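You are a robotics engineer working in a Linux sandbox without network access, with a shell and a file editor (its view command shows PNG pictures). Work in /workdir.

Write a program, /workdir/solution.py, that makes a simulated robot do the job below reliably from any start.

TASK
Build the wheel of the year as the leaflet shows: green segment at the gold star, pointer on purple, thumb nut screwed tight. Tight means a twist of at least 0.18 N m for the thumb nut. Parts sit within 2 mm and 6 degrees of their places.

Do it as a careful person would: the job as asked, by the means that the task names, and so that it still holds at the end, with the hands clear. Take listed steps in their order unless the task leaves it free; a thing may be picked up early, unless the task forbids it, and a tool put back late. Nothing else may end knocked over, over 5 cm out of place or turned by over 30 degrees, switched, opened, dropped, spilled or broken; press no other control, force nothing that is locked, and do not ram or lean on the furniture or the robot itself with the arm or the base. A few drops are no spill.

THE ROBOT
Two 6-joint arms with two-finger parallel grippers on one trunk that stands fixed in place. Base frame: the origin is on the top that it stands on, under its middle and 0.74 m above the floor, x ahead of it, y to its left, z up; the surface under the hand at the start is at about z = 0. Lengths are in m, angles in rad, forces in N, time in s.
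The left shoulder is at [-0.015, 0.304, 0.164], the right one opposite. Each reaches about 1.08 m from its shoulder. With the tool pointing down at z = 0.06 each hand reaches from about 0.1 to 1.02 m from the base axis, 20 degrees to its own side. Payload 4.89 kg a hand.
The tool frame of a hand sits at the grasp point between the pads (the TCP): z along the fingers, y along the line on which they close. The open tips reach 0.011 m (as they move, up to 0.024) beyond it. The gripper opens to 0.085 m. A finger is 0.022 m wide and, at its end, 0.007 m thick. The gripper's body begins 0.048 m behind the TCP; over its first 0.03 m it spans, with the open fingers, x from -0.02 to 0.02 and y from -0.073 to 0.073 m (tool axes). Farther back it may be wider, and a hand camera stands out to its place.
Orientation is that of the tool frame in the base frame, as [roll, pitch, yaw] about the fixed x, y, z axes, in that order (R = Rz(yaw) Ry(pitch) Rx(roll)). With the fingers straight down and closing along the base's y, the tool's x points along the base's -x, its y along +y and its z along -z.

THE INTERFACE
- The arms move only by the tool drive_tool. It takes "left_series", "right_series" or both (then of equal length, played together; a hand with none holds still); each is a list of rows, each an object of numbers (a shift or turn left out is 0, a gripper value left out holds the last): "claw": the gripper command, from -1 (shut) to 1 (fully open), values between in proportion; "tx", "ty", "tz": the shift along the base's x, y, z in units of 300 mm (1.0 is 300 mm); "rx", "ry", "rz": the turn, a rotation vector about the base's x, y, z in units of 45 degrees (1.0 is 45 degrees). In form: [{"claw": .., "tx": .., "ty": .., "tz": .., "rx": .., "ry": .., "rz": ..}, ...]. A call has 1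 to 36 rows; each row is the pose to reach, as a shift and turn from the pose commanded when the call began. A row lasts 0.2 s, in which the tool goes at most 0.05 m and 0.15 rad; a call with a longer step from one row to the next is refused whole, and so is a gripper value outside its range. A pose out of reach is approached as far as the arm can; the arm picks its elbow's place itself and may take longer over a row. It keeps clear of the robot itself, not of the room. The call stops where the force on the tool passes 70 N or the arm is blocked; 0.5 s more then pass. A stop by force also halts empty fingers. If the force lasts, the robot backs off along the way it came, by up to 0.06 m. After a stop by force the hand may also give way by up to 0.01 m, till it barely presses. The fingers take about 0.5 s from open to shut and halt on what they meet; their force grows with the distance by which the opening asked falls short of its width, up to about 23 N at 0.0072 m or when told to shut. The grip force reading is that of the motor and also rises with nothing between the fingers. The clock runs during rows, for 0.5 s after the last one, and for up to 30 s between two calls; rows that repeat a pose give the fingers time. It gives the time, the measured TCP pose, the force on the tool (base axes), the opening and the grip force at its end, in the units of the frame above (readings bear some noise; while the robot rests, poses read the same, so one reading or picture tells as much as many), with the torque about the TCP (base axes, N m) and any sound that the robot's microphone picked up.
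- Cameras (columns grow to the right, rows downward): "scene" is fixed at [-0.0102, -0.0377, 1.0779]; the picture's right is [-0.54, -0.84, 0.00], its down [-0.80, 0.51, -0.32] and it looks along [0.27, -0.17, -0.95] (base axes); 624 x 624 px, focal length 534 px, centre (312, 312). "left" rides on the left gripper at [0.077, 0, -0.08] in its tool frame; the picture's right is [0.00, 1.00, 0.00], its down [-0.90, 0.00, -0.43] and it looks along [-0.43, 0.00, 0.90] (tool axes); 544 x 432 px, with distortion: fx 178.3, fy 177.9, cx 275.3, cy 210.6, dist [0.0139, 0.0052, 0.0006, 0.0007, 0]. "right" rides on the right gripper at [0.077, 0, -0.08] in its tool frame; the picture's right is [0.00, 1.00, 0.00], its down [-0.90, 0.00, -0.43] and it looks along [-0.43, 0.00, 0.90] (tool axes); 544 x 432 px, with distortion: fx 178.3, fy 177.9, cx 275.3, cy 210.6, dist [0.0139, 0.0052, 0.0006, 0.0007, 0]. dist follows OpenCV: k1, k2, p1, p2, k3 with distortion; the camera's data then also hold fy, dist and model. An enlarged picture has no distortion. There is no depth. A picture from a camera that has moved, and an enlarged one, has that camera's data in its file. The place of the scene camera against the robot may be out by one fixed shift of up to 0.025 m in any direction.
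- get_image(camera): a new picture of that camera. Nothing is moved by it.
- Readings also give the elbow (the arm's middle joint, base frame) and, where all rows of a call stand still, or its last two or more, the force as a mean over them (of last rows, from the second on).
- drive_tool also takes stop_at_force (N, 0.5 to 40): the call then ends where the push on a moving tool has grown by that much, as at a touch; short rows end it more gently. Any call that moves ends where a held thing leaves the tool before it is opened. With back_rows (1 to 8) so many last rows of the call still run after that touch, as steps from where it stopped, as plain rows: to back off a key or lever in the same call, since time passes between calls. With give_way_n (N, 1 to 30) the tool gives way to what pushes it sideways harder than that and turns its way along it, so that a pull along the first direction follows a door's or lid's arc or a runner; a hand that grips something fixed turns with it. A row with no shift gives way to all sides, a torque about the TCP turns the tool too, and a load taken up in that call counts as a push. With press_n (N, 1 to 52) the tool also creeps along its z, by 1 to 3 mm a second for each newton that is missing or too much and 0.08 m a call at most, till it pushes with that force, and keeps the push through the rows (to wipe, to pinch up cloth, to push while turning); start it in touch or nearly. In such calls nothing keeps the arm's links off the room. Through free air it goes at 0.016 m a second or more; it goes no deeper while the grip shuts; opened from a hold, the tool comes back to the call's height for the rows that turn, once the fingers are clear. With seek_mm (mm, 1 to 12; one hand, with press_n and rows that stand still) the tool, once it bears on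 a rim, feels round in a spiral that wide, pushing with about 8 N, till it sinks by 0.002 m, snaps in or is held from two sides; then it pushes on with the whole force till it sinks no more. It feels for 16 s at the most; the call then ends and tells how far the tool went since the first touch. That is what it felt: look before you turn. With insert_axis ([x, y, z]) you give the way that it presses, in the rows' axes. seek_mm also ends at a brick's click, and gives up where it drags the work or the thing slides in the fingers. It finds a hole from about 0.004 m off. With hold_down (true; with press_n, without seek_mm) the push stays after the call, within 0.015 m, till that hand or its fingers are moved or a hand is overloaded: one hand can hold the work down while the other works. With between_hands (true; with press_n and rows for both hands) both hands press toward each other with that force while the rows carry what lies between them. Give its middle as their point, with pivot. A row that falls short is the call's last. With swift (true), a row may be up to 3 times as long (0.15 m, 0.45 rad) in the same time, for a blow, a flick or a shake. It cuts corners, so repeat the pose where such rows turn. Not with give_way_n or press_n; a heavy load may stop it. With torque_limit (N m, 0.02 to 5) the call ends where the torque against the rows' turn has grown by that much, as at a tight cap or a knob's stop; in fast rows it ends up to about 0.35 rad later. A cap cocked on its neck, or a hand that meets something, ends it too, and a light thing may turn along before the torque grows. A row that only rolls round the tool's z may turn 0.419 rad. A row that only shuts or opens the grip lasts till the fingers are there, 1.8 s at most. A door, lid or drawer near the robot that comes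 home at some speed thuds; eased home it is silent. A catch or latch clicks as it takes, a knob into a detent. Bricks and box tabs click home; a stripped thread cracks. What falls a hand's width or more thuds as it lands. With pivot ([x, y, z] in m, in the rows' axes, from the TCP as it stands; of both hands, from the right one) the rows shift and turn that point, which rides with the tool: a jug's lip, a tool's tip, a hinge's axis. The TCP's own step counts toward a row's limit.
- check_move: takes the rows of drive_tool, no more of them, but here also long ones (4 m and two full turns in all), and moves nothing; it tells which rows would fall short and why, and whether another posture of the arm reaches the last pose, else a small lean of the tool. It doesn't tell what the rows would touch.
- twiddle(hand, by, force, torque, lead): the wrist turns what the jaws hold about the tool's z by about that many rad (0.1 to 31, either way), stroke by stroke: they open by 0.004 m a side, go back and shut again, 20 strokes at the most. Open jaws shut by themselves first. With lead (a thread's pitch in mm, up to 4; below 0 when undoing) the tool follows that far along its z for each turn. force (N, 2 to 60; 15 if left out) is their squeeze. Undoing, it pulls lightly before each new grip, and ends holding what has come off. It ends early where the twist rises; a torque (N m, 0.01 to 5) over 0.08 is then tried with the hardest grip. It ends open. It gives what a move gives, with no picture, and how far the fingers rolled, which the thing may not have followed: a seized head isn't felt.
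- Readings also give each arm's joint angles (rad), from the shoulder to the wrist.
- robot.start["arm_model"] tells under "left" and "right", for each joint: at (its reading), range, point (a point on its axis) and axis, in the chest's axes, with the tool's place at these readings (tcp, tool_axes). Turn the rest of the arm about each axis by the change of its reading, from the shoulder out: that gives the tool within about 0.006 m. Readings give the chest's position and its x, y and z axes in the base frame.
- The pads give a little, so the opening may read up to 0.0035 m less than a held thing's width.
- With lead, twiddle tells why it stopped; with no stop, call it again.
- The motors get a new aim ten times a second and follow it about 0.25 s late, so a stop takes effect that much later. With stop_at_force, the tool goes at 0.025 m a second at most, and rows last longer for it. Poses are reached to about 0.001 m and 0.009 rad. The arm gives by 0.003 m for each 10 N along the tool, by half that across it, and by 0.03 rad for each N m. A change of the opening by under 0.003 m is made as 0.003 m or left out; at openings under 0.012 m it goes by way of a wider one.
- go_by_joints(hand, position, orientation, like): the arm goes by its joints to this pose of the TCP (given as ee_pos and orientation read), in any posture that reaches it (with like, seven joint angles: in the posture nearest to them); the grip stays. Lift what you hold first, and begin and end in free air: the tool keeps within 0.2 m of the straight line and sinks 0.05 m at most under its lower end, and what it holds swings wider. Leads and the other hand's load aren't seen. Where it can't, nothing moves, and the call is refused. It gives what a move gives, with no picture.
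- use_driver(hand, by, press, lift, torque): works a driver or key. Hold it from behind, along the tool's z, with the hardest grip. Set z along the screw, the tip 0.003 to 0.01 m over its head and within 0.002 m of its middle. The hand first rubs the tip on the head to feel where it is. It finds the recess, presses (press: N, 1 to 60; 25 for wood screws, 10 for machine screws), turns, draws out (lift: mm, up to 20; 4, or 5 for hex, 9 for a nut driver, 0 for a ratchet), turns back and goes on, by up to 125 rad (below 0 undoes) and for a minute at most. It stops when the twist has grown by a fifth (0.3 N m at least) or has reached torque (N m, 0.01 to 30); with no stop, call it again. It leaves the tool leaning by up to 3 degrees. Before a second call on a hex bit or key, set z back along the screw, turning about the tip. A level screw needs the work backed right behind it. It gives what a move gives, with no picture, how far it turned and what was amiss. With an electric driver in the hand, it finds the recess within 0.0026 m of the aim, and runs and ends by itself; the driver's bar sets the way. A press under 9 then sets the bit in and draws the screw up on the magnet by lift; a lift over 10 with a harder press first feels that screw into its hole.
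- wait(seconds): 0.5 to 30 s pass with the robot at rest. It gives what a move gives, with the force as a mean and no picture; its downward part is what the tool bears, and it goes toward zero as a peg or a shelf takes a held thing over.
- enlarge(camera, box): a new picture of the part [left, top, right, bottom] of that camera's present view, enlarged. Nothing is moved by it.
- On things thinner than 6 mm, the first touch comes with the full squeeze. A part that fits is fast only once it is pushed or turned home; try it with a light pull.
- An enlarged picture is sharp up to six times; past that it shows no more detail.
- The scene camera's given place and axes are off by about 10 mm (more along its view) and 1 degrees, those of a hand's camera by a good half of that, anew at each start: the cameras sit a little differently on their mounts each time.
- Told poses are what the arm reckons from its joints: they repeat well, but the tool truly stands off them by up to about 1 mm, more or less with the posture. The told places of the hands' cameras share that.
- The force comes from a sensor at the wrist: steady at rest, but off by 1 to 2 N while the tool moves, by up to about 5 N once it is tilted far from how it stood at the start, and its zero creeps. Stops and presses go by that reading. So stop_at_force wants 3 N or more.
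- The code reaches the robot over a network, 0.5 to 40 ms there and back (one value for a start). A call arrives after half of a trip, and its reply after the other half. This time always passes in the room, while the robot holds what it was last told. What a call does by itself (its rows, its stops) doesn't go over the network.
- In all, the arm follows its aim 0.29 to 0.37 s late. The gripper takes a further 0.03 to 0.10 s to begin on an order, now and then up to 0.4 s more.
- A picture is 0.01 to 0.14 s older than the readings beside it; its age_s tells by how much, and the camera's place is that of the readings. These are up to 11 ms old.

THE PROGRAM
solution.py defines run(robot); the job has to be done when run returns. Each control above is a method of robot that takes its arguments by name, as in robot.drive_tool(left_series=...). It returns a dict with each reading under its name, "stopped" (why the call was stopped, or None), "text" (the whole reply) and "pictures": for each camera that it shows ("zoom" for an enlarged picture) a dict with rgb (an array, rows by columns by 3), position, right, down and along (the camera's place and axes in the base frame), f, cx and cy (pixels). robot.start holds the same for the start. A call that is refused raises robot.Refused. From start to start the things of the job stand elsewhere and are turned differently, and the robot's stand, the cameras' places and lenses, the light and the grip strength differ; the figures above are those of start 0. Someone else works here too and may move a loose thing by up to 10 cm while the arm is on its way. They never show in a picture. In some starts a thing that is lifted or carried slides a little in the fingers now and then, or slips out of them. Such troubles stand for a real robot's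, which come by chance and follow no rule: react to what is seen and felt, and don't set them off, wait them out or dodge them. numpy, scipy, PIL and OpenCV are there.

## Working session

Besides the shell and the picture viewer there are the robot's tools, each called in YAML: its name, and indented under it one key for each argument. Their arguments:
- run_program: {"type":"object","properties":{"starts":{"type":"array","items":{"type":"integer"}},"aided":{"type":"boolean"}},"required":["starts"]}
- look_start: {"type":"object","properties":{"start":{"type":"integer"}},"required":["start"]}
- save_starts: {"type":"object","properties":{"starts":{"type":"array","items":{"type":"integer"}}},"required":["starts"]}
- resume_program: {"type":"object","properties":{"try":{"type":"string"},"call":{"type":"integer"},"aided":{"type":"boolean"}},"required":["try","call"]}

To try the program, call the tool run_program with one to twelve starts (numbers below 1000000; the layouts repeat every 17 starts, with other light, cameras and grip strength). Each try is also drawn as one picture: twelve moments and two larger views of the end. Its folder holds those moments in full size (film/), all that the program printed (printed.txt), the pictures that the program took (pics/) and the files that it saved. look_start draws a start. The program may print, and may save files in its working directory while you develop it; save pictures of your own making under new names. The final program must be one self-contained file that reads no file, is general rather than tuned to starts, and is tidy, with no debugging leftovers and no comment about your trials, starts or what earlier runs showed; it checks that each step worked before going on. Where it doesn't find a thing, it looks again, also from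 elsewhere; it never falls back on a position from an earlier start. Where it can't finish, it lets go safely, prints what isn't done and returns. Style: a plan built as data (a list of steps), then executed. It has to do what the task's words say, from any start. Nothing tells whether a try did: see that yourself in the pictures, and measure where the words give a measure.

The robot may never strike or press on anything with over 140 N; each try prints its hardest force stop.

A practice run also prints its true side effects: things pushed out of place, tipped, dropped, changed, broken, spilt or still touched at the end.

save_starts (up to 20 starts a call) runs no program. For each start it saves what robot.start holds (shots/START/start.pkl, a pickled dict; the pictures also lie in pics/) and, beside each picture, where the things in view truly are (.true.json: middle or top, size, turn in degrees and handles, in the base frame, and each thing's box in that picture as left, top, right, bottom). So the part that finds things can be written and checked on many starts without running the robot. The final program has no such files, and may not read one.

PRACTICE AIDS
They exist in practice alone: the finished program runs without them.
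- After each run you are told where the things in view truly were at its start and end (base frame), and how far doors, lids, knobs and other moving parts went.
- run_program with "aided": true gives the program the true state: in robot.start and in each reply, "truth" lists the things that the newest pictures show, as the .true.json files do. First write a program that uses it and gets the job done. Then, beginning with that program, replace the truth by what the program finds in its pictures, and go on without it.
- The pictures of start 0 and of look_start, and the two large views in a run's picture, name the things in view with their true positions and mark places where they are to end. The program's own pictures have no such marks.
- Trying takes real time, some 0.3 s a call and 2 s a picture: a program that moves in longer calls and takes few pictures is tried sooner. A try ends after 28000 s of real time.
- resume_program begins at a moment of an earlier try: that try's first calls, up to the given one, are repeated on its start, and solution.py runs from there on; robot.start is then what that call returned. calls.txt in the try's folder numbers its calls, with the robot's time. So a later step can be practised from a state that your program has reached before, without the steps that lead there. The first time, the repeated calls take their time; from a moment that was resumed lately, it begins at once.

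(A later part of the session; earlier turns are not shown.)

```bash
cd /workdir && cat src/e_bench.py dbg.py dbg_drop.py summ.py vt.py ed.py
```

```text
# ---------------------------------------------------------------- knowing what lies where

SURE, FAIR = 0.6, 0.45  # shares of matching edges: to believe a new find, and to confirm an old one
PAINTS = {"green": (75, 130, 65), "white": (242, 228, 215), "yellow": (238, 205, 50), "pink": (245, 150, 185),
          "orange": (250, 130, 50), "red": (190, 45, 45), "blue": (55, 95, 185), "purple": (130, 65, 165)}


def find_disc(view, around, half):
    """The disc's pose, with x toward the gold star, and how well it fits."""
    level = FREE * (1, 1, 1, 0.1, 0.1, 1)
    spikes, notches = circle(0.005, MARK_RADIUS, count=5), circle(0.0085, MARK_RADIUS, count=5, start=np.pi / 5)
    probes = np.c_[np.vstack([spikes, notches]), np.full(10, DISC_TOP)]
    found = [(around, 0.0)]
    for guess, height in product(candidates(view, RIM, around, half, 2), (-0.005, 0.005)):
        rim, _ = fit([view], RIM, guess @ shift(z=height), level, 0.008)
        poses = [rim @ turn(z=angle) for angle in np.radians(np.arange(0, 360, 0.5))]
        gold = view.pick(view.tone, view.project(np.array([apply(pose, probes) for pose in poses]))) @ (1, 0.5, -1)
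        found.append(fit([view], DISC, poses[np.argmax(gold @ np.repeat([1, -1], 5))], level, 0.002))
    return max(found, key=lambda result: result[1])


def solve_mount(sightings):
    """The camera's mounting error and the disc's pose that explain all (view, disc pose) pairs."""
    def rays(camera, disc):
        local = apply(inverse(camera) @ disc, DISC.corners)
        return local[:, :2] / local[:, 2:]

    def residuals(x):
        disc = shift(*x[6:9]) @ turn(z=x[9])
        errors = [rays(view.told @ nudge(x[:6]), disc) - rays(view.camera, seen) for view, seen in sightings]
        return np.r_[np.ravel(errors) / 0.01, x[:3] / 0.006, x[3:6] / 0.01, x[8] / 0.0007]

    first = sightings[0][1]
    x = least_squares(residuals, np.r_[np.zeros(6), first[:2, 3], 0, heading(first)]).x
    return nudge(x[:6]), shift(*x[6:9]) @ turn(z=x[9])


@dataclass(eq=False)
class Part:
    shape: Shape
    pose: np.ndarray
    colour: complex = 0j
    evidence: dict = field(default_factory=dict)
    seen_close: bool = False
    mounted: bool = False
    missed_grips: int = 0

    def seen(self, view, pose, quality, close=False):
        self.pose = pose
        self.evidence[tuple(view.told[:3, 3].round(2))] = quality - 0.5
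        self.note_colour(view, pose, close)

    def note_colour(self, view, pose, close=False):
        """Of the colours seen on the part's face, the least washed-out is kept."""
        face = view.colours(apply(pose, edge(self.shape.outline, self.shape.height)[:, :3] * (0.8, 0.8, 1)))
        if close:
            face = face[np.argsort(-abs(chroma(face)))[:len(face) // 3]]
        if len(face) > 10:
            self.colour = max(self.colour, chroma(np.median(face, axis=0)), key=abs)
            self.seen_close |= close

    def mismatch(self, colour):
        """How unlike a paint the part looks. From afar, glare may wash any paint toward white."""
        if self.seen_close:
            return -0.5 if colour == min(COLOURS, key=lambda other: abs(self.colour - chroma(PAINTS[other]))) else 1
        glare = np.linspace(0, 1, 21) * (chroma(PAINTS["white"]) - chroma(PAINTS[colour]))
        return (abs(self.colour - chroma(PAINTS[colour]) - glare) + 0.3 * abs(glare)).min()

    @property
    def certainty(self):
        """Above 1 for a real part. The nut's plain outline has to be seen from two places."""
        return sum(self.evidence.values()) / (0.55 if self.shape is NUT else 0.28)


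class Bench:
    """The disc, the parts, and the footprint of everything else on the table."""
    CELL = 0.005

    def __init__(self):
        self.disc = np.eye(4)
        self.parts = []
        self.axis, self.cells = plane_grid(np.eye(4), 1.0, self.CELL)
        self.seen, self.open = np.zeros((2, *self.cells.shape[:2]), bool)
        self.room = np.ones(self.seen.shape)

    def seat(self, name):
        return self.disc @ SEATS[name]

    def move_disc(self, pose):
        for part in self.parts:
            if part.mounted:
                part.pose = pose @ inverse(self.disc) @ part.pose
        self.disc = pose

    def fit_disc(self, view):
        """Brings the disc's pose up to date from a close picture. Tells whether it is still there."""
        view = view.without(*[(part.shape, part.pose) for part in self.parts if part.mounted])
        pose, quality = best_fit(view, DISC, [self.disc], IN_PLANE, (0.002, 0.004, 0.008))
        if quality > FAIR:
            self.move_disc(pose)
        return quality > FAIR

    def part(self, name):
        """The part of this name, or None. The segments are named all together, by their colours."""
        alike = [part for part in self.parts if part.shape is SHAPES[name] and part.certainty > 1]
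        if name not in COLOURS:
            return max(alike, key=lambda part: part.certainty, default=None)
        costs = [[part.mismatch(colour) for part in alike] for colour in COLOURS]
        return {COLOURS[i]: alike[j] for i, j in zip(*linear_sum_assignment(costs)) if costs[i][j] < 0.35}.get(name)

    def known_at(self, shape, pose):
        return next((part for part in self.parts
                     if part.shape is shape and np.linalg.norm(part.pose[:3, 3] - pose[:3, 3]) < 0.012), None)

    def add(self, part):
        self.parts.append(part)
        return part

    def scan(self, view, centre, half):
        """Records the parts that lie on the bare table within a square."""
        for shape in (SEGMENT, POINTER, NUT):
            rim = edge(shape.outline, shape.height / 2)
            ring = rim[:, :3] + 0.015 * rim[:, 3:6]
            for guess in candidates(view, shape, centre, half, 8):
                pose, quality = fit([view], shape, guess, IN_PLANE)
                around, known = apply(pose, ring), self.known_at(shape, pose)
                sight = view.sees(around)
                if quality > SURE and sight.mean() > 0.7 and view.shows_table(around)[sight].mean() > 0.6:
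                    (known or self.add(Part(shape, pose))).seen(view, pose, quality)
                elif quality > 0.85 and known:
                    known.note_colour(view, pose)

    def scan_for_stray(self, views, shape, centre, half):
        """Looks in several pictures for an unknown part that may lie aslant, on top of anything."""
        slants = [turn()] + [turn(*circle(0.3, count=4)[i]) for i in range(4)]
        fits = []
        for view, height in product(views[-2:], (0.0, 0.018, 0.034)):
            for guess in candidates(view, shape, at_height(centre, height), half, 6):
                if not self.known_at(shape, guess):
                    rough, _ = best_fit(view, shape, [guess @ slant for slant in slants], FREE, [0.006])
                    fits.append(fit(views, shape, rough, FREE, 0.008))
        fits = [(pose, quality) for pose, quality in fits if pose[2, 3] > -0.003 and not self.known_at(shape, pose)]
        pose, quality = max(fits, key=lambda result: result[1], default=(centre, 0))
        part = Part(shape, on_table(pose) if lies_flat(pose) else pose)
        for view in views:
            part.seen(view, part.pose, quality)
        return self.add(part) if quality > SURE and part.certainty > 1 else None

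    def map_clutter(self, view):
        """Whatever has never looked like table, disc or part is taken for something tall."""
        sight = view.sees(self.cells)
        covered = ndimage.binary_closing(sight & ~view.shows_table(self.cells), iterations=3)
        self.seen |= sight
        self.open |= ndimage.binary_erosion(sight, iterations=3) & ~ndimage.binary_fill_holes(covered)
        for pose, radius in [(self.disc, DISC_RADIUS)] + [(part.pose, part.shape.radius) for part in self.parts]:
            self.open |= np.linalg.norm(self.cells[..., :2] - pose[:2, 3], axis=2) < radius + 0.005
        clutter = ndimage.binary_opening(ndimage.binary_erosion(self.seen, iterations=3) & ~self.open, iterations=2)
        self.room = self.CELL * (ndimage.distance_transform_edt(~clutter) - ndimage.distance_transform_edt(clutter))

    def crowding(self, tool_poses):
        """For each pose, how far the hand would intrude on a margin round the clutter."""
        centres = np.array([apply(pose, HAND_BALLS[:, :3]) for pose in tool_poses])
        cells = np.clip(np.round((centres[..., :2] - self.axis[0]) / self.CELL).astype(int), 0, len(self.axis) - 1)
        intrusion = np.maximum(HAND_BALLS[:, 3] + 0.03 - self.room[cells[..., 0], cells[..., 1]], 0)
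        return ((intrusion / 0.03) ** 2 * (centres[..., 2] - HAND_BALLS[:, 3] < CLUTTER_TOP)).sum(axis=1)

    def hits_stud(self, part_poses):
        return any(gap(pose, self.disc) < 0.062 and pose[2, 3] < STUD_TOP + 0.002 for pose in part_poses)

    def obstruction(self, part, grip):
        """How far the disc or another part would stand above the tips, where the fingers close."""
        things = [(DISC, self.disc)] + [(other.shape, other.pose) for other in self.parts
                                        if other is not part and other.certainty > 1]
        points = np.vstack([apply(pose, shape.edges[:, :3]) for shape, pose in things])
        x, y, z = apply(inverse(part.pose @ grip.pose), points).T
        between = (abs(x) < 0.013) & (abs(y) < grip.opening / 2 + 0.009)
        return np.max(finger_reach(grip.width) - z[between], initial=0)

    def free_spot(self, part, bases):
        """The nearest place on the table with room for the part and the fingers, in both arms' reach."""
        def distance(point):
            return np.linalg.norm(self.cells[..., :2] - point[:2], axis=2)

        slack = [self.room - 0.1, distance(self.disc[:, 3]) - DISC_RADIUS - 0.06, self.cells[..., 0] - 0.12]
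        slack += [0.26 - abs(distance(base) - 0.53) for base in bases]
        slack += [distance(other.pose[:, 3]) - other.shape.radius - part.shape.radius - 0.02
                  for other in self.parts if other is not part and other.certainty > 1]
        cost = distance(part.pose[:, 3]) + 10 * np.maximum(-np.min(slack, axis=0), 0) + ~self.open
        return shift(*self.cells.reshape(-1, 3)[cost.argmin()]) @ turn(z=heading(part.pose))


# ======================= development logging
import pickle as _pk, time as _tm, inspect as _ins
_LOG = []; _TR = {}; _T = [0.0]; _F = open("log.txt", "w"); _t0 = _tm.time()
def _p(*a): print(f"{_T[0]:6.1f}", *a, file=_F, flush=True)
def _v6(p): return np.round(np.r_[p[:3, 3] * 1000, np.degrees(Rotation.from_matrix(p[:3, :3]).as_euler("xyz"))], 1).tolist()
_View, _fit, _run = View, fit, run
class View(_View):
    def __init__(s, picture, arm):
        super().__init__(picture, arm)
        st = [f.function for f in _ins.stack()[2:4]]
        pic = {k: v for k, v in picture.items() if k != "rgb"}
        s.idx = len(_LOG)
        _LOG.append(dict(tag=st[0], side=arm.side, pic=pic, png=cv2.imencode(".png", s.rgb)[1], tool=arm.pose, opening=arm.opening, err=arm.mount_error, table=arm.table_colour, fits=[], t=_T[0], truth={k: v for k, v in _TR.items()}))
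def fit(views, shape, guess, leeway, reach=0.004):
    pose, q = _fit(views, shape, guess, leeway, reach); view = views[-1]
    fr = _ins.currentframe().f_back
    while fr.f_code.co_name.startswith("<"): fr = fr.f_back
    if fr.f_code.co_name == "_best_fit0": return pose, q
    who = fr.f_code.co_name
    nm = {SEGMENT: "SEGMENT", POINTER: "POINTER", NUT: "NUT", DISC: "DISC", RIM: "RIM"}.get(shape, "?")
    if q > 0.5 or who not in ("scan", "find_disc", "scan_for_stray"):
        _LOG[view.idx]["fits"].append((nm, guess, pose, q))
    if who not in ("scan", "find_disc", "scan_for_stray") and not who.startswith("<"):
        _p(f"  fit#{view.idx} {who} {nm} q={q:.2f}", _v6(pose), "d", _v6(inverse(guess) @ pose))
    return pose, q
_best_fit0 = best_fit
_best_fit0.__code__ = _best_fit0.__code__.replace(co_name="_best_fit0")
def best_fit(view, shape, guesses, leeway, reaches):
    pose, q = _best_fit0(view, shape, guesses, leeway, reaches)
    who = _ins.currentframe().f_back.f_code.co_name
    nm = {SEGMENT: "SEGMENT", POINTER: "POINTER", NUT: "NUT", DISC: "DISC", RIM: "RIM"}.get(shape, "?")
    if who != "scan_for_stray":
        _LOG[view.idx]["fits"].append((nm, guesses[0], pose, q))
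        _p(f"  fit#{view.idx} {who} {nm} q={q:.2f}", _v6(pose), "d", _v6(inverse(guesses[0]) @ pose))
    return pose, q
class _R:
    def __init__(s, r): s._r = r; s.start = r.start; s.Refused = r.Refused
    def __getattr__(s, n):
        f = getattr(s._r, n)
        def g(**k):
            try: o = f(**k)
            except s._r.Refused as e:
                _p("REFUSED", n, e); raise
            _T[0] = o.get("t", _T[0])
            for t in o.get("truth", []): _TR[t["name"]] = t
            if n == "check_move":
                if "every row" not in o["text"]: _p("  check:", o["text"][:200].replace("\n", " | "))
            elif n != "enlarge":
                h = k.get("hand") or ("left" if "left_series" in k else "right" if "right_series" in k else _B[0].arm.side)
                ex = [l for l in o["text"].split("\n") if not l.startswith(("head pan", "stopped in row", "left_", "right_", "t:", "chest", "left joints", "right joints"))]
                who = [f.function for f in _ins.stack()[1:5] if f.function not in ("drive", "glide", "follow")][:2]
                _p(n[:5], h[0], "/".join(who), len(k.get(h + "_series", [])), np.round(np.array(o[h + "_ee_pos"]) * 1000, 1).tolist(), "w", o[h + "_width"], "F", o[h + "_wrist_force"], "j6", o[h + "_joint angles"][6], (o["stopped"] or "").split("; the commanded")[0], " | ".join(ex)[:700])
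            return o
        return g
def _wrap(name):
    f = getattr(Builder, name)
    def g(s, *a):
        _p("==", name, *[x for x in a if isinstance(x, str)], f"real {_tm.time() - _t0:.0f}")
        _B[0] = s
        try: r = f(s, *a)
        except Exception as e:
            _p("!!", name, repr(e)); raise
        if name == "plan_grip": _p("   grip", s.arm.side, _v6(r.pose @ DOWN), round(r.width, 3), "part", _v6(a[1].pose), np.round(a[1].colour, 2))
        if name == "survey": _p("   mount", _v6(s.arms[a[0]].mount_error), "disc", _v6(s.bench.disc), "missing", [n for n in SHAPES if not s.bench.part(n)], len(s.bench.parts))
        if name == "find_again": _p("   last part", _v6(s.bench.parts[-1].pose), s.bench.parts[-1].evidence)
        return r
    setattr(Builder, name, g)
_B = [None]
for _n in ("survey", "mount", "plan_grip", "tighten", "inspect", "search", "find_again", "set_down", "find_disc_again"): _wrap(_n)
ATTEMPTS = 6
def run(robot):
    try: _run(_R(robot))
    finally:
        b = _B[0] and _B[0].bench
        _pk.dump(dict(log=_LOG, room=b and b.room.astype(np.float16), parts=b and [(p.pose, p.colour, p.certainty) for p in b.parts]), open("dbg.pkl", "wb"))
        print(f"real {_tm.time() - _t0:.0f} s, {len(_LOG)} views")

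# ======================= development: let go of parts on purpose to exercise the recovery
_place = Builder.place
_dropped = set()
def _drop_place(s, name):
    rng = np.random.default_rng(int(abs(s.bench.disc[0, 3]) * 1e6) + len(_dropped))
    if name in DROP_NAMES and name not in _dropped:
        _dropped.add(name)
        r = 0.012 if name in ("pointer", "nut") and rng.random() < 0.5 else 0.05
        off = shift(*rng.uniform(-r, r, 2), 0.004)
        target = off @ s.hover_pose(name)
        if s.bench.hits_stud([target @ s.load.hold]): target = shift(z=0.058 - (target @ s.load.hold)[2, 3]) @ target
        s.travel(target)
        _p("== DROP", name, _v6(inverse(s.bench.disc) @ s.arm.pose @ s.load.hold))
        s.arm.laden = False
        s.arm.set_opening(s.arm.opening + 0.012)
        s.arm.glide(shift(z=0.04) @ s.arm.pose)
        s.arm.set_opening(0)
        raise Setback("dropped on purpose")
    return _place(s, name)
Builder.place = _drop_place
DROP_NAMES = ("green", "yellow", "red", "purple", "pointer", "nut")
import sys,re,glob
for d in sorted(glob.glob(f'/workdir/runs/{sys.argv[1]}*')):
    print('##',d.split('/')[-1]); line=''; minq={}
    for l in open(d+'/log.txt'):
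        t=l.split()
        if '== mount' in l or '== tighten' in l or '== inspect' in l: print(line) if line else 0; line=f'{t[0]} {t[3] if t[2]=="mount" else t[2]}:'
        elif '   mount' in l: print(l.strip())
        elif '   grip' in l: m=re.search(r'grip (\w)\w+ \[(.*?)\] (\S+)',l); v=m[2].split(', '); line+=f' {m[1]}(lean {abs(float(v[4])):.0f},w{m[3][2:]})'
        elif 'lower_home' in l: line+=' low%s'%re.search(r'\[.*?, .*?, (.*?)\]',l)[1]
        elif 'line_up/' in l: line+=' adj'
        elif '== set_down' in l or '== find_' in l or '== search' in l: line+=' '+t[2].upper()
        elif 'left the tool' in l: line+=' SLIP@%s %s'%(t[3],re.search(r'\[.*?\]',l)[0])
        elif 'last part' in l: line+=' found'+re.search(r'\[.*?\]',l)[0]
        elif '!!' in l and t[2]!='plan_grip': line+=' !!'+l.split('(',1)[1][1:45]
        elif 'twidd' in l: line+=' tw(%s,%s)'%(re.search(r'rolled: (\S+)',l)[1],'T' if 'torque asked' in l else '')
        elif 'REFUSED' in l: line+=' '+l[:150]
        if 'fit#' in l:
            q=float(re.search(r'q=(\S+)',l)[1]); k=t[2]
            if k=='nut_height': line+=' h%s'%re.search(r'\[.*?, .*?, (.*?),',l)[1]
            if k=='measure_hold':
                dd=[float(x) for x in re.search(r' d \[(.*?)\]',l)[1].split(',')]
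                if max(map(abs,dd[:3]))>2 or max(map(abs,dd[3:]))>3: line+=f' slid{dd}'
            minq.setdefault(k,[]).append(q)
        if 'sound' in l or 'heard' in l or 'thud' in l or 'crack' in l: line+=' SOUND '+l[-80:].strip()
        m=re.search(r' F \[(.*?)\]',l)
        if m and max(abs(float(x)) for x in m[1].split(','))>6: line+=f' F[{m[1]}]@{t[3]}'
    print(line); print('   q:',{k:sorted(v)[:3] for k,v in minq.items()})
import pickle,numpy as np,cv2,time,glob,json
exec(''.join(open(f).read() for f in sorted(glob.glob('/workdir/src/[a-z]_*.py'))))
np.set_printoptions(precision=2,suppress=True,linewidth=160)
NOM=shift(0.0769,0,-0.0805)@turn(-0.3491,-0.3491,1.5421)
def mk(z,err=np.eye(4),w=0.085): return View(z,err,told_camera(z)@inverse(NOM),w)
def mv(e,err=np.eye(4)): return View(e['pic'],err,e['tool'],e['opening'])
def draw(v,items=(),mask=True,size=(544,435),text=None):
    im=v.rgb.copy()
    if mask: im[cv2.morphologyEx(v.clear,cv2.MORPH_GRADIENT,np.ones((2,2),np.uint8))>0]=(0,255,255)
    for sh,p in items:
        for u in v.project(apply(p,sh.edges[sh.edges[:,6]==0,:3])):
            if abs(u).max()<2000: cv2.circle(im,(int(round(u[0]*8)),int(round(u[1]*8))),6,(0,255,0),-1,cv2.LINE_AA,3)
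    k=min(size[0]/im.shape[1],size[1]/im.shape[0]); im=cv2.resize(im,None,fx=k,fy=k,interpolation=cv2.INTER_AREA)[:size[1],:size[0]]
    out=np.zeros((size[1],size[0],3),np.uint8); out[:im.shape[0],:im.shape[1]]=im
    if text: cv2.putText(out,text,(3,14),0,0.45,(255,255,0),1)
    return out
def sheet(ims,name='view/a.png',w=3):
    ims=list(ims)
    while len(ims)%w: ims.append(np.zeros_like(ims[0]))
    cv2.imwrite(name,np.vstack([np.hstack(ims[i:i+w]) for i in range(0,len(ims),w)])[:,:,::-1])
def v6(p): return np.r_[p[:3,3]*1000,np.degrees(Rotation.from_matrix(p[:3,:3]).as_euler('xyz'))]
class _A: pass
def load(run):
    f=glob.glob(f'/workdir/runs/{run}*/dbg.pkl'); assert len(f)==1,f
    return pickle.load(open(f[0],'rb'))
def dv(e):
    a=_A(); a.mount_error,a.table_colour,a.pose,a.opening=e['err'],e['table'],e['tool'],e['opening']
    return View(dict(e['pic'],rgb=cv2.imdecode(e['png'],1)),a)
def mk(z,err=np.eye(4),w=0.085):
    a=_A(); a.mount_error,a.table_colour,a.pose,a.opening=err,None,told_camera(z)@inverse(NOM),w
    return View(z,a)
def crop(v,sh,p,half=0.055,size=400,dots=True,text=None,mask=True):
    c=apply(p,np.r_[sh.outline.min(0)/2+sh.outline.max(0)/2,sh.height]); u=v.project(c); r=half/v.pixel_size(c); k=size/2/r
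    M=np.array([[k,0,size/2-k*u[0]],[0,k,size/2-k*u[1]]]); im=cv2.warpAffine(v.rgb,M,(size,size),flags=cv2.INTER_CUBIC)
    if mask: im[cv2.morphologyEx(cv2.warpAffine(v.clear,M,(size,size)),cv2.MORPH_GRADIENT,np.ones((2,2),np.uint8))>0]=(0,255,255)
    if dots:
        for e,q in zip(sh.edges,v.project(apply(p,sh.edges[:,:3]))@M[:,:2].T+M[:,2]):
            cv2.circle(im,(int(round(q[0]*8)),int(round(q[1]*8))),8,(255,0,0) if e[6] else (0,255,0),-1,cv2.LINE_AA,3)
    if text: cv2.putText(im,text,(3,14),0,0.45,(255,255,0),1)
    return im
def sub(path, old, new, count=1):
    s=open(path).read(); assert old in s, (path, old); open(path,'w').write(s.replace(old,new,count))
A,B,C,D,E_,F='src/a_head.py src/b_shapes.py src/c_vision.py src/d_arm.py src/e_bench.py src/f_job.py'.split()
```

```bash
cd /workdir && python3 summ.py 014 | cut -c1-700
```

```text
## 014_start18
37.2    mount [5.0, -0.5, -3.7, 0.3, 0.7, 0.1] disc [259.3, -40.7, -0.1, 0.0, 0.0, -4.0] missing ['yellow', 'red'] 8
76.1    mount [2.8, -2.1, 2.8, -0.0, 0.1, -0.9] disc [258.6, -42.1, 0.1, 0.0, 0.0, -4.0] missing [] 10
76.1 green: l(lean 0,w05) !!dropped on purpose')

106.7 green: FIND_AGAIN found[313.8, -91.0, 22.7, 17.7, -0.2, -91.0] r(lean 0,w05) SLIP@pick/fetch [306.6, -91.4, 69.5] !!the part has slipped from the fingers')

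138.4 green: FIND_AGAIN found[316.9, -92.0, 23.9, 19.4, 1.2, -90.6] r(lean 0,w05) low39.5
167.2 white: l(lean 0,w05) adj low39.7
195.3 yellow: r(lean 0,w05) SLIP@pick/fetch [415.7, -394.6, 48.3] !!the part has slipped from the fingers')

209.3 yellow: FIND_AGAIN found[416.3, -395.5, 0.6, -2.5, -2.5, -1.8] r(lean 0,w05) !!dropped on purpose')

241.0 yellow: FIND_AGAIN found[256.1, -90.5, 29.9, -14.7, 14.5, 168.2] r(lean 0,w05) low40.0
268.8 pink: l(lean 0,w05) adj low38.9
296.6 orange: l(lean 0,w05) adj low39.4
317.0 red: l(lean 0,w05) SLIP@travel/_drop_place [240.5, -386.6, 81.0] !!the part has slipped from the fingers')

343.2 red: FIND_AGAIN found[238.6, -430.2, 0.0, 0.0, 0.0, 101.3] l(lean 0,w05) low39.6
381.4 blue: r(lean 0,w05) adj low39.9
417.1 purple: r(lean 0,w05) !!dropped on purpose')

435.1 purple: FIND_AGAIN found[319.7, 17.9, 30.4, -0.9, 1.1, -49.0] l(lean 0,w05) adj low38.7
477.4 inspect:
480.1 pointer: l(lean 0,w036) !!dropped on purpose')

505.7 pointer: FIND_AGAIN found[303.3, -45.7, 30.5, -2.3, 0.5, 35.1] r(lean 0,w036) FIND_AGAIN found[302.2, -46.8, 32.5, -2.5, -0.9, 35.2] !!the part was not where it had been seen')

532.6 pointer: r(lean 0,w036) adj low65.3 low58.1
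554.2 nut: r(lean 0,w03) !!dropped on purpose')

569.3 nut: FIND_AGAIN found[262.4, -43.7, 51.1, 13.3, 32.6, 1.6] r(lean 0,w03) adj low76.3 tw(6.283,)
625.1 tighten: h49.2 tw(17.453,) h45.8 tw(13.858,T) h42.8
770.8 inspect:
   q: {'check_place': [0.59, 0.62, 0.7], 'measure_hold': [0.87, 0.87, 0.88], 'fit_disc': [0.76, 0.76, 0.77], 'is_seated': [0.63, 0.64, 0.74], 'nut_height': [0.8, 0.88, 0.98]}
## 014_start19
38.2    mount [1.7, 0.5, 7.9, 0.0, -0.5, 0.6] disc [340.6, -66.5, 0.1, 0.0, 0.0, -10.5] missing ['yellow', 'pink', 'red'] 7
77.0    mount [1.3, -6.9, 2.0, -0.1, 0.5, 0.2] disc [340.9, -65.3, 0.1, 0.0, 0.0, -10.3] missing [] 10
77.0 green: l(lean 0,w05) !!dropped on purpose')

110.9 green: FIND_AGAIN found[473.1, -34.9, 8.0, -22.2, -1.7, -83.9] r(lean 42,w05) !!the fingers did not get round the green part
139.4 green: r(lean 42,w05) low46.9
155.9 white: l(lean 0,w05) !!from close by, this is not the white part')

166.4 white: l(lean 0,w05) adj low48.8 low39.8
194.6 yellow: r(lean 0,w05) !!dropped on purpose')

217.9 yellow: FIND_AGAIN found[368.3, -117.1, 32.1, -0.3, -0.1, 169.3] r(lean 0,w05) low39.8
250.2 pink: l(lean 0,w05) low38.6
275.5 orange: l(lean 0,w05) low39.8
299.3 red: l(lean 15,w05) !!dropped on purpose')

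334.2 red: FIND_AGAIN found[275.3, -48.7, 31.7, 0.4, -0.0, 34.3] r(lean 0,w05) adj low49.0 low39.2
373.5 blue: r(lean 0,w05) adj low38.8
410.1 purple: r(lean 0,w05) !!dropped on purpose')

427.0 purple: FIND_AGAIN found[379.4, -25.0, 27.9, 9.3, 20.6, -47.7] r(lean 15,w05) SET_DOWN l(lean 0,w05) low38.1
484.0 inspect:
486.3 pointer: l(lean 0,w036) !!dropped on purpose')

502.1 pointer: FIND_AGAIN found[383.8, -52.7, 32.0, -1.1, -0.2, 36.4] r(lean 0,w036) adj low64.4 low57.3 F[1.4, -1.0, 9.5]@lower_home/place
552.6 nut: r(lean 0,w03) !!dropped on purpose')

567.7 nut: FIND_AGAIN found[340.9, -65.5, 33.1, 0.0, -0.0, 34.7] SEARCH !!the nut part is not to be seen')
 !!the nut part is not to be seen')

770.4 nut: SEARCH !!the nut part is not to be seen')
 !!the nut part is not to be seen')

932.7 nut: SEARCH !!the nut part is not to be seen')
 !!the nut part is not to be seen')

1094.0 nut: SEARCH !!the nut part is not to be seen')
 !!the nut part is not to be seen')

1254.8 nut: SEARCH !!the nut part is not to be seen')
 !!the nut part is not to be seen')

   q: {'check_place': [0.73, 0.8, 0.8], 'measure_hold': [0.93, 0.95, 0.95], 'fit_disc': [0.78, 0.78, 0.79], 'is_seated': [0.83, 0.92, 0.92]}
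## 014_start21
38.4    mount [2.2, -2.3, -13.8, 0.4, 0.4, 0.2] disc [283.1, -14.0, -0.2, 0.0, 0.0, 6.7] missing [] 10
77.0    mount [-4.5, -9.5, 0.1, 0.0, 0.2, 0.4] disc [282.4, -15.0, 0.1, 0.0, 0.0, 6.6] missing [] 10
77.0 green: l(lean 0,w05) !!dropped on purpose')

108.0 green: FIND_AGAIN found[410.1, 25.9, 10.1, -24.5, 0.3, -74.0] l(lean 30,w05) FIND_AGAIN found[462.0, -35.4, 0.0, 0.0, 0.0, -97.5] !!the part was not where it had been seen')

133.9 green: r(lean 0,w05) low39.6
163.4 white: l(lean 0,w05) slid[-3.3, 0.0, -4.3, 0.0, -0.2, -0.3] adj low43.0
190.3 yellow: r(lean 0,w05) !!dropped on purpose')

212.2 yellow: FIND_AGAIN found[263.9, -70.0, 16.4, -0.3, 1.2, -178.2] r(lean 0,w071) SET_DOWN r(lean 0,w05) adj low49.2 low39.0
267.9 pink: l(lean 0,w05) slid[-0.7, -0.3, -4.4, 0.0, 0.3, 0.2] low42.7
293.6 orange: l(lean 0,w05) low39.6
313.5 red: l(lean 0,w05) !!dropped on purpose')

349.0 red: FIND_AGAIN found[179.4, 73.5, 9.0, -23.6, 0.3, 49.1] l(lean 0,w05) low49.3 low40.0
383.9 blue: r(lean 0,w05) low38.3
419.1 purple: r(lean 0,w05) !!dropped on purpose')

439.1 purple: FIND_AGAIN found[343.9, 7.0, 33.0, -0.2, -0.6, -38.2] l(lean 0,w05) slid[0.7, 0.5, -2.1, 0.0, -0.4, -0.1] low40.2
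476.3 inspect:
478.6 pointer: l(lean 0,w036) !!dropped on purpose')

496.8 pointer: FIND_AGAIN found[266.9, -62.7, 30.4, -2.3, -1.6, 50.9] r(lean 0,w036) slid[1.7, 0.3, 2.3, -0.0, 1.5, -1.1] adj low57.2
530.6 nut: r(lean 0,w03) !!dropped on purpose')

549.2 nut: FIND_AGAIN found[313.1, -48.3, 27.6, -20.0, -24.0, 4.2] r(lean 15,w03) FIND_AGAIN found[313.9, -48.4, 27.0, -19.7, -27.3, 1.8] !!the part was not where it had been seen')

585.1 nut: r(lean 0,w03) FIND_AGAIN found[313.7, -48.3, 28.4, -20.9, -26.0, 4.9] !!the part was not where it had been seen')

595.2 nut: r(lean 0,w03) SET_DOWN r(lean 0,w03) FIND_AGAIN found[282.2, -15.0, 32.9, -0.0, 0.0, 51.7] !!the part was not where it had been seen')

643.4 nut: SEARCH r(lean 0,w03) slid[2.8, -0.5, -1.9, 0.2, -2.9, -0.0] adj low80.2 low68.9 tw(6.283,)
721.2 tighten: h43.8 tw(10.873,) h43.6 tw(9.913,) h43.7 tw(10.35,) h43.9 tw(11.432,) h42.8 !!the nut does not become tight')

922.3 tighten: h42.8 tw(5.498,) h44.0 !!the nut is not seen on the stud')

958.3 tighten: h44.4 !!the nut is not seen on the stud')

959.7 tighten: h44.1 !!the nut is not seen on the stud')

961.1 tighten: h44.4 !!the nut is not seen on the stud')

962.5 tighten: h44.3 !!the nut is not seen on the stud')

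   q: {'check_place': [0.09, 0.46, 0.49], 'measure_hold': [0.82, 0.84, 0.84], 'fit_disc': [0.77, 0.79, 0.8], 'is_seated': [0.44, 0.49, 0.84], 'nut_height': [0.34, 0.4, 0.4]}
## 014_start23
39.8    mount [0.4, 1.2, 1.3, 0.1, -0.0, -0.1] disc [314.5, 83.8, 0.0, 0.0, 0.0, 6.9] missing [] 10
79.6    mount [-4.6, -2.9, 3.6, 0.1, -0.2, 0.5] disc [313.0, 83.1, 0.1, 0.0, 0.0, 6.8] missing [] 12
79.6 green: r(lean 0,w05) !!dropped on purpose')

100.7 green: FIND_AGAIN found[353.5, 81.4, 24.9, -22.5, 2.3, -82.8] l(lean 0,w05) adj adj low41.5
142.6 white: l(lean 0,w05) SLIP@travel/place [403.8, 274.2, 71.6] !!the part has slipped from the fingers')

155.5 white: FIND_AGAIN found[414.0, 313.8, 0.0, 0.0, 0.0, -71.1] l(lean 0,w071) SET_DOWN l(lean 0,w05) low38.7
208.1 yellow: r(lean 0,w05) !!dropped on purpose')

232.5 yellow: FIND_AGAIN found[308.4, -60.8, 7.0, -19.1, 1.4, -174.8] r(lean 0,w05) SLIP@travel/place [321.3, -3.6, 72.0] !!the part has slipped from the fingers')

255.7 yellow: FIND_AGAIN found[314.6, -36.7, 16.0, 0.3, -0.1, -173.8] r(lean 30,w05) F[1.6, 3.3, 6.2]@set_opening/pick slid[-0.1, -2.1, 0.5, 0.0, -0.1, 0.8] adj low44.5
286.5 pink: r(lean 0,w05) adj low39.2
324.7 orange: l(lean 0,w05) slid[-1.7, 0.1, -6.1, 0.0, -0.0, -0.1] adj low45.5
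361.0 red: l(lean 0,w05) !!dropped on purpose')

393.8 red: FIND_AGAIN found[291.1, 118.9, 26.7, -23.1, 1.4, 48.3] l(lean 0,w05) adj low50.0
425.2 blue: r(lean 0,w05) adj low39.3
465.1 purple: r(lean 0,w05) !!dropped on purpose')

484.7 purple: FIND_AGAIN found[390.1, 99.2, 31.9, -0.2, -0.7, -38.7] l(lean 0,w05) low39.7
527.8 inspect:
530.6 pointer: l(lean 0,w036) !!dropped on purpose')

551.2 pointer: FIND_AGAIN found[361.8, 144.5, 16.1, -0.0, 0.0, -38.1] SEARCH !!the pointer part is not to be seen')
 !!the pointer part is not to be seen')

768.2 pointer: SEARCH !!the pointer part is not to be seen')
 !!the pointer part is not to be seen')

944.7 pointer: SEARCH !!the pointer part is not to be seen')
 !!the pointer part is not to be seen')

1119.1 pointer: SEARCH !!the pointer part is not to be seen')
 !!the pointer part is not to be seen')

1293.4 pointer: SEARCH !!the pointer part is not to be seen')
 !!the pointer part is not to be seen')

   q: {'check_place': [0.66, 0.68, 0.78], 'measure_hold': [0.93, 0.93, 0.94], 'fit_disc': [0.6, 0.61, 0.73], 'is_seated': [0.78, 0.83, 0.91]}
## 014_start27
38.0    mount [-4.2, 8.9, 2.5, 0.1, 0.3, -0.1] disc [287.5, 10.5, -0.0, 0.0, 0.0, -0.0] missing ['blue'] 9
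76.7    mount [2.5, 1.3, 0.4, 0.1, 0.8, 0.5] disc [286.3, 12.0, -0.0, 0.0, 0.0, -0.2] missing [] 10
76.7 green: r(lean 0,w05) !!dropped on purpose')

95.9 green: FIND_AGAIN found[360.8, 30.3, 24.9, 17.5, 5.3, -84.5] l(lean 0,w05) low39.8
133.2 white: l(lean 0,w05) adj low39.1
160.4 yellow: r(lean 0,w05) FIND_AGAIN found[445.1, -285.5, 0.0, 0.0, 0.0, 121.4] !!the part was not where it had been seen')

175.4 yellow: r(lean 0,w05) !!dropped on purpose')

198.1 yellow: FIND_AGAIN found[266.5, -54.2, 24.3, 13.4, -5.1, -179.4] r(lean 0,w06) SET_DOWN r(lean 0,w05) low38.7
244.5 pink: l(lean 0,w05) low38.6
270.9 orange: l(lean 0,w05) slid[-2.3, 0.5, -0.2, 0.0, 0.1, 0.1] adj low38.9
296.6 red: l(lean 0,w05) !!dropped on purpose')

329.5 red: FIND_AGAIN found[177.1, 88.2, 9.4, -24.0, 1.5, 57.9] l(lean 0,w05) adj low49.0 low37.8 F[6.3, 0.0, 4.5]@lower_home/place
376.4 blue: l(lean 0,w05) adj low38.6
400.2 purple: r(lean 0,w05) !!dropped on purpose')

424.5 purple: FIND_AGAIN found[350.6, 33.0, 31.5, 0.8, 0.4, -44.6] l(lean 0,w05) low39.0
455.9 inspect:
458.2 pointer: l(lean 0,w036) !!dropped on purpose')

475.1 pointer: FIND_AGAIN found[309.6, -9.7, 32.3, 0.9, -1.6, 49.7] r(lean 0,w036) F[-2.3, -1.0, 6.8]@pick/fetch !!the fingers did not get round the pointer pa
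498.4 pointer: r(lean 0,w036) !!the fingers did not get round the pointer pa
504.4 pointer: r(lean 0,w036) !!the fingers did not get round the pointer pa
514.8 pointer: r(lean 0,w036) F[-1.9, -0.2, 6.3]@pick/fetch !!the fingers did not get round the pointer pa
520.9 pointer: r(lean 0,w036) !!the fingers did not get round the pointer pa
   q: {'check_place': [0.09, 0.72, 0.75], 'measure_hold': [0.86, 0.87, 0.91], 'fit_disc': [0.63, 0.72, 0.75], 'is_seated': [0.89, 0.92, 0.92]}
## 014_start29
38.6    mount [-2.5, -1.3, -3.5, -0.1, -0.5, -0.5] disc [275.6, -20.1, -0.0, 0.0, 0.0, 10.2] missing ['pink'] 9
77.7    mount [5.0, 2.3, -4.0, 0.4, 0.2, -0.7] disc [274.4, -19.3, -0.1, 0.0, 0.0, 10.2] missing [] 10
77.7 green: l(lean 0,w05) !!dropped on purpose')

111.4 green: FIND_AGAIN found[341.4, -35.4, 23.3, 13.1, -6.1, -80.6] r(lean 0,w071) SET_DOWN r(lean 0,w05) low39.1
170.8 white: l(lean 0,w05) low39.2
198.1 yellow: r(lean 0,w05) !!dropped on purpose')

220.5 yellow: FIND_AGAIN found[324.3, -51.3, 31.9, -0.0, 0.1, -169.8] r(lean 0,w05) adj low47.8 low38.3
260.1 pink: r(lean 0,w05) adj low39.5
294.8 orange: l(lean 0,w05) adj low38.6
328.5 red: l(lean 0,w05) !!dropped on purpose')

364.1 red: FIND_AGAIN found[226.1, 121.6, 6.9, -17.3, 1.4, 27.8] l(lean 0,w05) F[-3.8, 4.1, 18.3]@set_opening/pick low38.5
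396.8 blue: r(lean 0,w05) low39.2
437.1 purple: r(lean 0,w05) !!dropped on purpose')

454.3 purple: FIND_AGAIN found[281.9, 31.7, 33.5, -2.6, -0.5, -34.3] l(lean 0,w05) adj adj adj adj adj !!the purple part cannot be lined up with its 
495.6 purple: SET_DOWN !!the left arm has no way to [0.32 0.16 0.05]' !!the left arm has no way to [0.32 0.16 0.05]'
496.6 purple: SET_DOWN !!the left arm has no way to [0.32 0.16 0.05]' !!the left arm has no way to [0.32 0.16 0.05]'
497.9 purple: SET_DOWN !!the left arm has no way to [0.32 0.16 0.05]' !!the left arm has no way to [0.32 0.16 0.05]'
499.2 purple: SET_DOWN !!the left arm has no way to [0.32 0.16 0.05]' !!the left arm has no way to [0.32 0.16 0.05]' SET_DOWN !!the left arm has no way to [0.32 0.16 0.05]' SET_DOWN !!the left arm has no way to [0.32 0.16 0.05]' SET_DOWN !!the left arm has no way to [0.32 0.16 0.05]' SET_DOWN !!the left arm has no way to [0.32 0.16 0.05]' SET_DOWN !!the left arm has no way to [0.32 0.16 0.05]' SET_DOWN !!the left arm has no way to [0.32 0.16 0.05]'
   q: {'check_place': [0.74, 0.81, 0.86], 'measure_hold': [0.91, 0.92, 0.93], 'fit_disc': [0.66, 0.77, 0.8], 'is_seated': [0.92, 0.92, 0.92]}
```

```bash
cd /workdir && awk '$1>=454 && $1<=498' runs/014_start29/log.txt | cut -c1-330 | head -90
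```

```text
 454.3 drive r set_opening/_drop_place 1 [283.0, 32.1, 120.9] w 0.0 F [0.3, 0.3, -0.5] j6 1.449  
 454.3 !! mount Setback('dropped on purpose')
 454.3 == mount purple real 710
 455.3 wait r clear_hand/mount 0 [283.0, 32.1, 120.9] w 0.0 F [0.5, 0.2, -0.5] j6 1.449  
 456.8 drive r set_opening/let_go 1 [283.0, 32.1, 120.9] w 0.0848 F [0.3, 0.3, -0.5] j6 1.449  
 458.3 drive r let_go/clear_hand 4 [282.8, 31.7, 180.8] w 0.0851 F [0.3, 0.4, 0.0] j6 1.449  
 458.3 == find_again real 713
 461.2 drive r travel/visit 11 [298.1, 45.7, 199.4] w 0.0851 F [0.1, 0.3, -0.4] j6 0.122  
 464.1 drive r travel/visit 11 [300.8, 22.2, 200.7] w 0.0848 F [0.2, 0.8, -0.3] j6 1.285  
 464.1    last part [281.9, 31.7, 33.5, -2.6, -0.5, -34.3] {(np.float64(0.24), np.float64(-0.0), np.float64(0.28)): 0.4821428571428571, (np.float64(0.23), np.float64(0.06), np.float64(0.28)): 0.4821428571428571}
 464.1 == plan_grip purple real 724
 470.2 drive r stand_aside/work_with 18 [387.6, -386.9, 360.0] w 0.0848 F [0.4, 0.9, 0.1] j6 1.283  
 475.5 drive l unpark/work_with 23 [284.5, 137.3, 360.0] w 0.062 F [0.1, -0.5, 0.1] j6 0.0  
 475.5    grip left [-0.0, -0.0, 23.0, 0.0, 0.0, 180.0] 0.05 part [281.9, 31.7, 33.5, -2.6, -0.5, -34.3] (0.05-0.49j)
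 481.2 drive l travel/pick 25 [282.2, 33.1, 121.1] w 0.062 F [1.1, -0.7, 0.8] j6 -3.018  
 481.2   fit#71 check_place SEGMENT q=0.81 [283.9, 30.6, 33.6, -2.6, -0.5, -34.1] d [2.3, 0.2, -0.0, -0.0, -0.0, 0.3]
 482.6 drive l pick/fetch 3 [284.6, 32.5, 78.5] w 0.0653 F [0.6, -0.3, 1.1] j6 -3.023  
 482.6   fit#72 check_place SEGMENT q=0.74 [284.3, 30.5, 33.5, -2.6, -0.5, -34.1] d [0.4, 0.1, -0.0, -0.0, -0.0, -0.0]
 484.8 drive l pick/fetch 7 [284.5, 31.8, 55.9] w 0.0653 F [0.3, -0.5, 0.5] j6 -3.021  
 486.6 drive l set_opening/pick 1 [284.6, 31.8, 56.0] w 0.0502 F [0.3, -1.0, 0.7] j6 -3.016  
 487.8 drive l pick/fetch 3 [284.5, 31.8, 80.8] w 0.0502 F [0.4, -0.6, -0.5] j6 -3.016  
 489.5 drive l travel/place 4 [317.3, 42.4, 67.1] w 0.0502 F [0.7, -0.3, -0.2] j6 -3.06  
 489.5   fit#73 measure_hold SEGMENT q=0.97 [317.0, 43.1, 43.7, 0.3, 1.0, -34.2] d [-0.9, 0.5, -0.9, 0.0, 0.8, -0.1]
 489.5   fit#73 fit_disc DISC q=0.83 [275.5, -19.5, 0.1, 0.0, -0.0, 10.1] d [1.2, -0.5, -0.0, 0.0, 0.0, -0.1]
 490.6 drive l line_up/place 2 [317.3, 42.4, 67.1] w 0.0502 F [0.6, -0.4, 0.0] j6 -3.06  left hand out of reach, approached as far as the arm can: row 1 (row 1: joint 6 at its end (1 is at the shoulder); short by 0.004 m and 0.035 rad)
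 490.6   fit#74 measure_hold SEGMENT q=0.97 [317.0, 43.2, 43.6, 0.3, 1.1, -34.2] d [-0.0, 0.0, -0.1, 0.0, 0.1, 0.0]
 490.6   fit#74 fit_disc DISC q=0.84 [275.7, -19.4, 0.1, 0.0, -0.0, 10.1] d [0.1, 0.0, -0.0, 0.0, 0.0, -0.0]
 492.0 drive l line_up/place 2 [318.2, 41.6, 67.2] w 0.0502 F [0.3, -0.5, 0.1] j6 -3.056  
 492.0   fit#75 measure_hold SEGMENT q=0.95 [318.6, 41.7, 44.0, 0.5, 0.0, -34.2] d [0.5, -0.2, 0.3, 0.0, -0.0, 0.1]
 492.0   fit#75 fit_disc DISC q=0.84 [275.9, -19.8, 0.0, 0.0, -0.0, 10.1] d [0.1, -0.4, -0.0, 0.0, 0.0, 0.1]
 493.1 drive l line_up/place 2 [318.2, 41.6, 67.2] w 0.0502 F [0.6, -0.5, 0.2] j6 -3.056  left hand out of reach, approached as far as the arm can: row 1 (row 1: joint 6 at its end (1 is at the shoulder); short by 0.005 m and 0.035 rad)
 493.1   fit#76 measure_hold SEGMENT q=0.94 [318.6, 41.8, 44.0, 0.5, -0.0, -34.2] d [-0.0, 0.1, 0.0, 0.0, -0.1, 0.0]
 493.1   fit#76 fit_disc DISC q=0.82 [275.8, -19.8, 0.0, 0.0, -0.0, 10.1] d [-0.0, 0.0, -0.0, -0.0, 0.0, -0.0]
 494.5 drive l line_up/place 2 [318.2, 41.7, 67.0] w 0.0502 F [0.1, -0.5, 0.4] j6 -3.061  
 494.5   fit#77 measure_hold SEGMENT q=0.92 [318.4, 41.6, 43.8, 0.0, -0.1, -34.2] d [-0.0, -0.2, 0.0, -0.0, 0.0, -0.1]
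 494.5   fit#77 fit_disc DISC q=0.85 [275.7, -19.8, 0.0, 0.0, 0.0, 10.0] d [-0.1, -0.0, -0.0, -0.0, 0.0, -0.1]
 495.6 drive l line_up/place 2 [318.3, 41.7, 67.0] w 0.0502 F [0.3, -0.6, 0.5] j6 -3.061  left hand out of reach, approached as far as the arm can: row 1 (row 1: joint 6 at its end (1 is at the shoulder); short by 0.005 m and 0.017 rad)
 495.6 !! mount Setback('the purple part cannot be lined up with its seat')
 495.6 == mount purple real 781
 496.6 wait l clear_hand/mount 0 [318.3, 41.7, 67.0] w 0.0502 F [0.5, -0.7, 0.4] j6 -3.061  
 496.6 == set_down real 782
 496.6   check: left hand would fall short: row 29, 30 (row 29: joint 6 at its end (1 is at the shoulder); short by 0.002 m and 0.244 rad; another posture of the arm reaches the last pose)
 496.6   check: left hand would fall short: row 29, 30 (row 29: joint 6 at its end (1 is at the shoulder); short by 0.002 m and 0.244 rad; another posture of the arm reaches the last pose)
 496.6   check: left hand would fall short: row 30, 31 (row 30: joint 6 at its end (1 is at the shoulder); short by 0.002 m and 0.244 rad; another posture of the arm reaches the last pose)
 496.6   check: left hand would fall short: row 28, 29 (row 28: joint 6 at its end (1 is at the shoulder); short by 0.002 m and 0.244 rad; another posture of the arm reaches the last pose)
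 496.6   check: left hand would fall short: row 29, 30 (row 29: joint 6 at its end (1 is at the shoulder); short by 0.002 m and 0.244 rad; another posture of the arm reaches the last pose)
 496.6   check: left hand would fall short: row 28, 29 (row 28: joint 6 at its end (1 is at the shoulder); short by 0.002 m and 0.244 rad; another posture of the arm reaches the last pose)
 496.6   check: left hand would fall short: row 29, 30, 31 (row 29: joint 6 at its end (1 is at the shoulder); short by 0.002 m and 0.244 rad; another posture of the arm reaches the last pose)
 496.6   check: left hand would fall short: row 28, 29 (row 28: joint 6 at its end (1 is at the shoulder); short by 0.002 m and 0.244 rad; another posture of the arm reaches the last pose)
 496.6   check: left hand would fall short: row 26, 27, 28, 29, 30 (row 26: joint 6 at its end (1 is at the shoulder); short by 0.002 m and 0.262 rad; another posture of the arm reaches the last pose)
 496.6   check: left hand would fall short: row 27, 28, 29, 30, 31 (row 27: joint 6 at its end (1 is at the shoulder); short by 0.002 m and 0.262 rad; another posture of the arm reaches the last pose)
 496.6   check: left hand would fall short: row 27, 28, 29, 30, 31 (row 27: joint 6 at its end (1 is at the shoulder); short by 0.002 m and 0.244 rad; another posture of the arm reaches the last pose)
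 496.6   check: left hand would fall short: row 27, 28, 29, 30, 31 (row 27: joint 6 at its end (1 is at the shoulder); short by 0.002 m and 0.244 rad; another posture of the arm reaches the last pose)
 496.6   check: left hand would fall short: row 25, 26, 27, 28, 29, 30 (row 25: joint 6 at its end (1 is at the shoulder); short by 0.002 m and 0.262 rad; another posture of the arm reaches the last pose)
 496.6   check: left hand would fall short: row 25, 26, 27, 28, 29, 30 (row 25: joint 6 at its end (1 is at the shoulder); short by 0.002 m and 0.262 rad; another posture of the arm reaches the last pose)
 496.6   check: left hand would fall short: row 26, 27, 28, 29, 30, 31, 32 (row 26: joint 6 at its end (1 is at the shoulder); short by 0.002 m and 0.262 rad; another posture of the arm reaches the last pose)
 496.6   check: left hand would fall short: row 25, 26, 27, 28, 29, 30 (row 25: joint 6 at its end (1 is at the shoulder); short by 0.002 m and 0.262 rad; another posture of the arm reaches the last pose)
 496.6 !! set_down OutOfReach('the left arm has no way to [0.32 0.16 0.05]')
 496.6 !! mount OutOfReach('the left arm has no way to [0.32 0.16 0.05]')
 496.6 == mount purple real 792
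 497.9 wait l clear_hand/mount 0 [318.3, 41.7, 67.0] w 0.0502 F [0.3, -0.6, 0.4] j6 -3.061  
 497.9 == set_down real 794
 497.9   check: left hand would fall short: row 29, 30 (row 29: joint 6 at its end (1 is at the shoulder); short by 0.002 m and 0.244 rad; another posture of the arm reaches the last pose)
 497.9   check: left hand would fall short: row 29, 30 (row 29: joint 6 at its end (1 is at the shoulder); short by 0.002 m and 0.244 rad; another posture of the arm reaches the last pose)
 497.9   check: left hand would fall short: row 30, 31 (row 30: joint 6 at its end (1 is at the shoulder); short by 0.002 m and 0.244 rad; another posture of the arm reaches the last pose)
 497.9   check: left hand would fall short: row 28, 29 (row 28: joint 6 at its end (1 is at the shoulder); short by 0.002 m and 0.244 rad; another posture of the arm reaches the last pose)
 497.9   check: left hand would fall short: row 29, 30 (row 29: joint 6 at its end (1 is at the shoulder); short by 0.002 m and 0.244 rad; another posture of the arm reaches the last pose)
 497.9   check: left hand would fall short: row 28, 29 (row 28: joint 6 at its end (1 is at the shoulder); short by 0.002 m and 0.244 rad; another posture of the arm reaches the last pose)
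 497.9   check: left hand would fall short: row 29, 30, 31 (row 29: joint 6 at its end (1 is at the shoulder); short by 0.002 m and 0.244 rad; another posture of the arm reaches the last pose)
 497.9   check: left hand would fall short: row 28, 29 (row 28: joint 6 at its end (1 is at the shoulder); short by 0.002 m and 0.244 rad; another posture of the arm reaches the last pose)
 497.9   check: left hand would fall short: row 26, 27, 28, 29, 30 (row 26: joint 6 at its end (1 is at the shoulder); short by 0.002 m and 0.262 rad; another posture of the arm reaches the last pose)
 497.9   check: left hand would fall short: row 27, 28, 29, 30, 31 (row 27: joint 6 at its end (1 is at the shoulder); short by 0.002 m and 0.262 rad; another posture of the arm reaches the last pose)
 497.9   check: left hand would fall short: row 27, 28, 29, 30, 31 (row 27: joint 6 at its end (1 is at the shoulder); short by 0.002 m and 0.244 rad; another posture of the arm reaches the last pose)
 497.9   check: left hand would fall short: row 27, 28, 29, 30, 31 (row 27: joint 6 at its end (1 is at the shoulder); short by 0.002 m and 0.244 rad; another posture of the arm reaches the last pose)
 497.9   check: left hand would fall short: row 25, 26, 27, 28, 29, 30 (row 25: joint 6 at its end (1 is at the shoulder); short by 0.002 m and 0.262 rad; another posture of the arm reaches the last pose)
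 497.9   check: left hand would fall short: row 25, 26, 27, 28, 29, 30 (row 25: joint 6 at its end (1 is at the shoulder); short by 0.002 m and 0.262 rad; another posture of the arm reaches the last pose)
 497.9   check: left hand would fall short: row 26, 27, 28, 29, 30, 31, 32 (row 26: joint 6 at its end (1 is at the shoulder); short by 0.002 m and 0.262 rad; another posture of the arm reaches the last pose)
 497.9   check: left hand would fall short: row 25, 26, 27, 28, 29, 30 (row 25: joint 6 at its end (1 is at the shoulder); short by 0.002 m and 0.262 rad; another posture of the arm reaches the last pose)
 497.9 !! set_down OutOfReach('the left arm has no way to [0.32 0.16 0.05]')
 497.9 !! mount OutOfReach('the left arm has no way to [0.32 0.16 0.05]')
 497.9 == mount purple real 805
```

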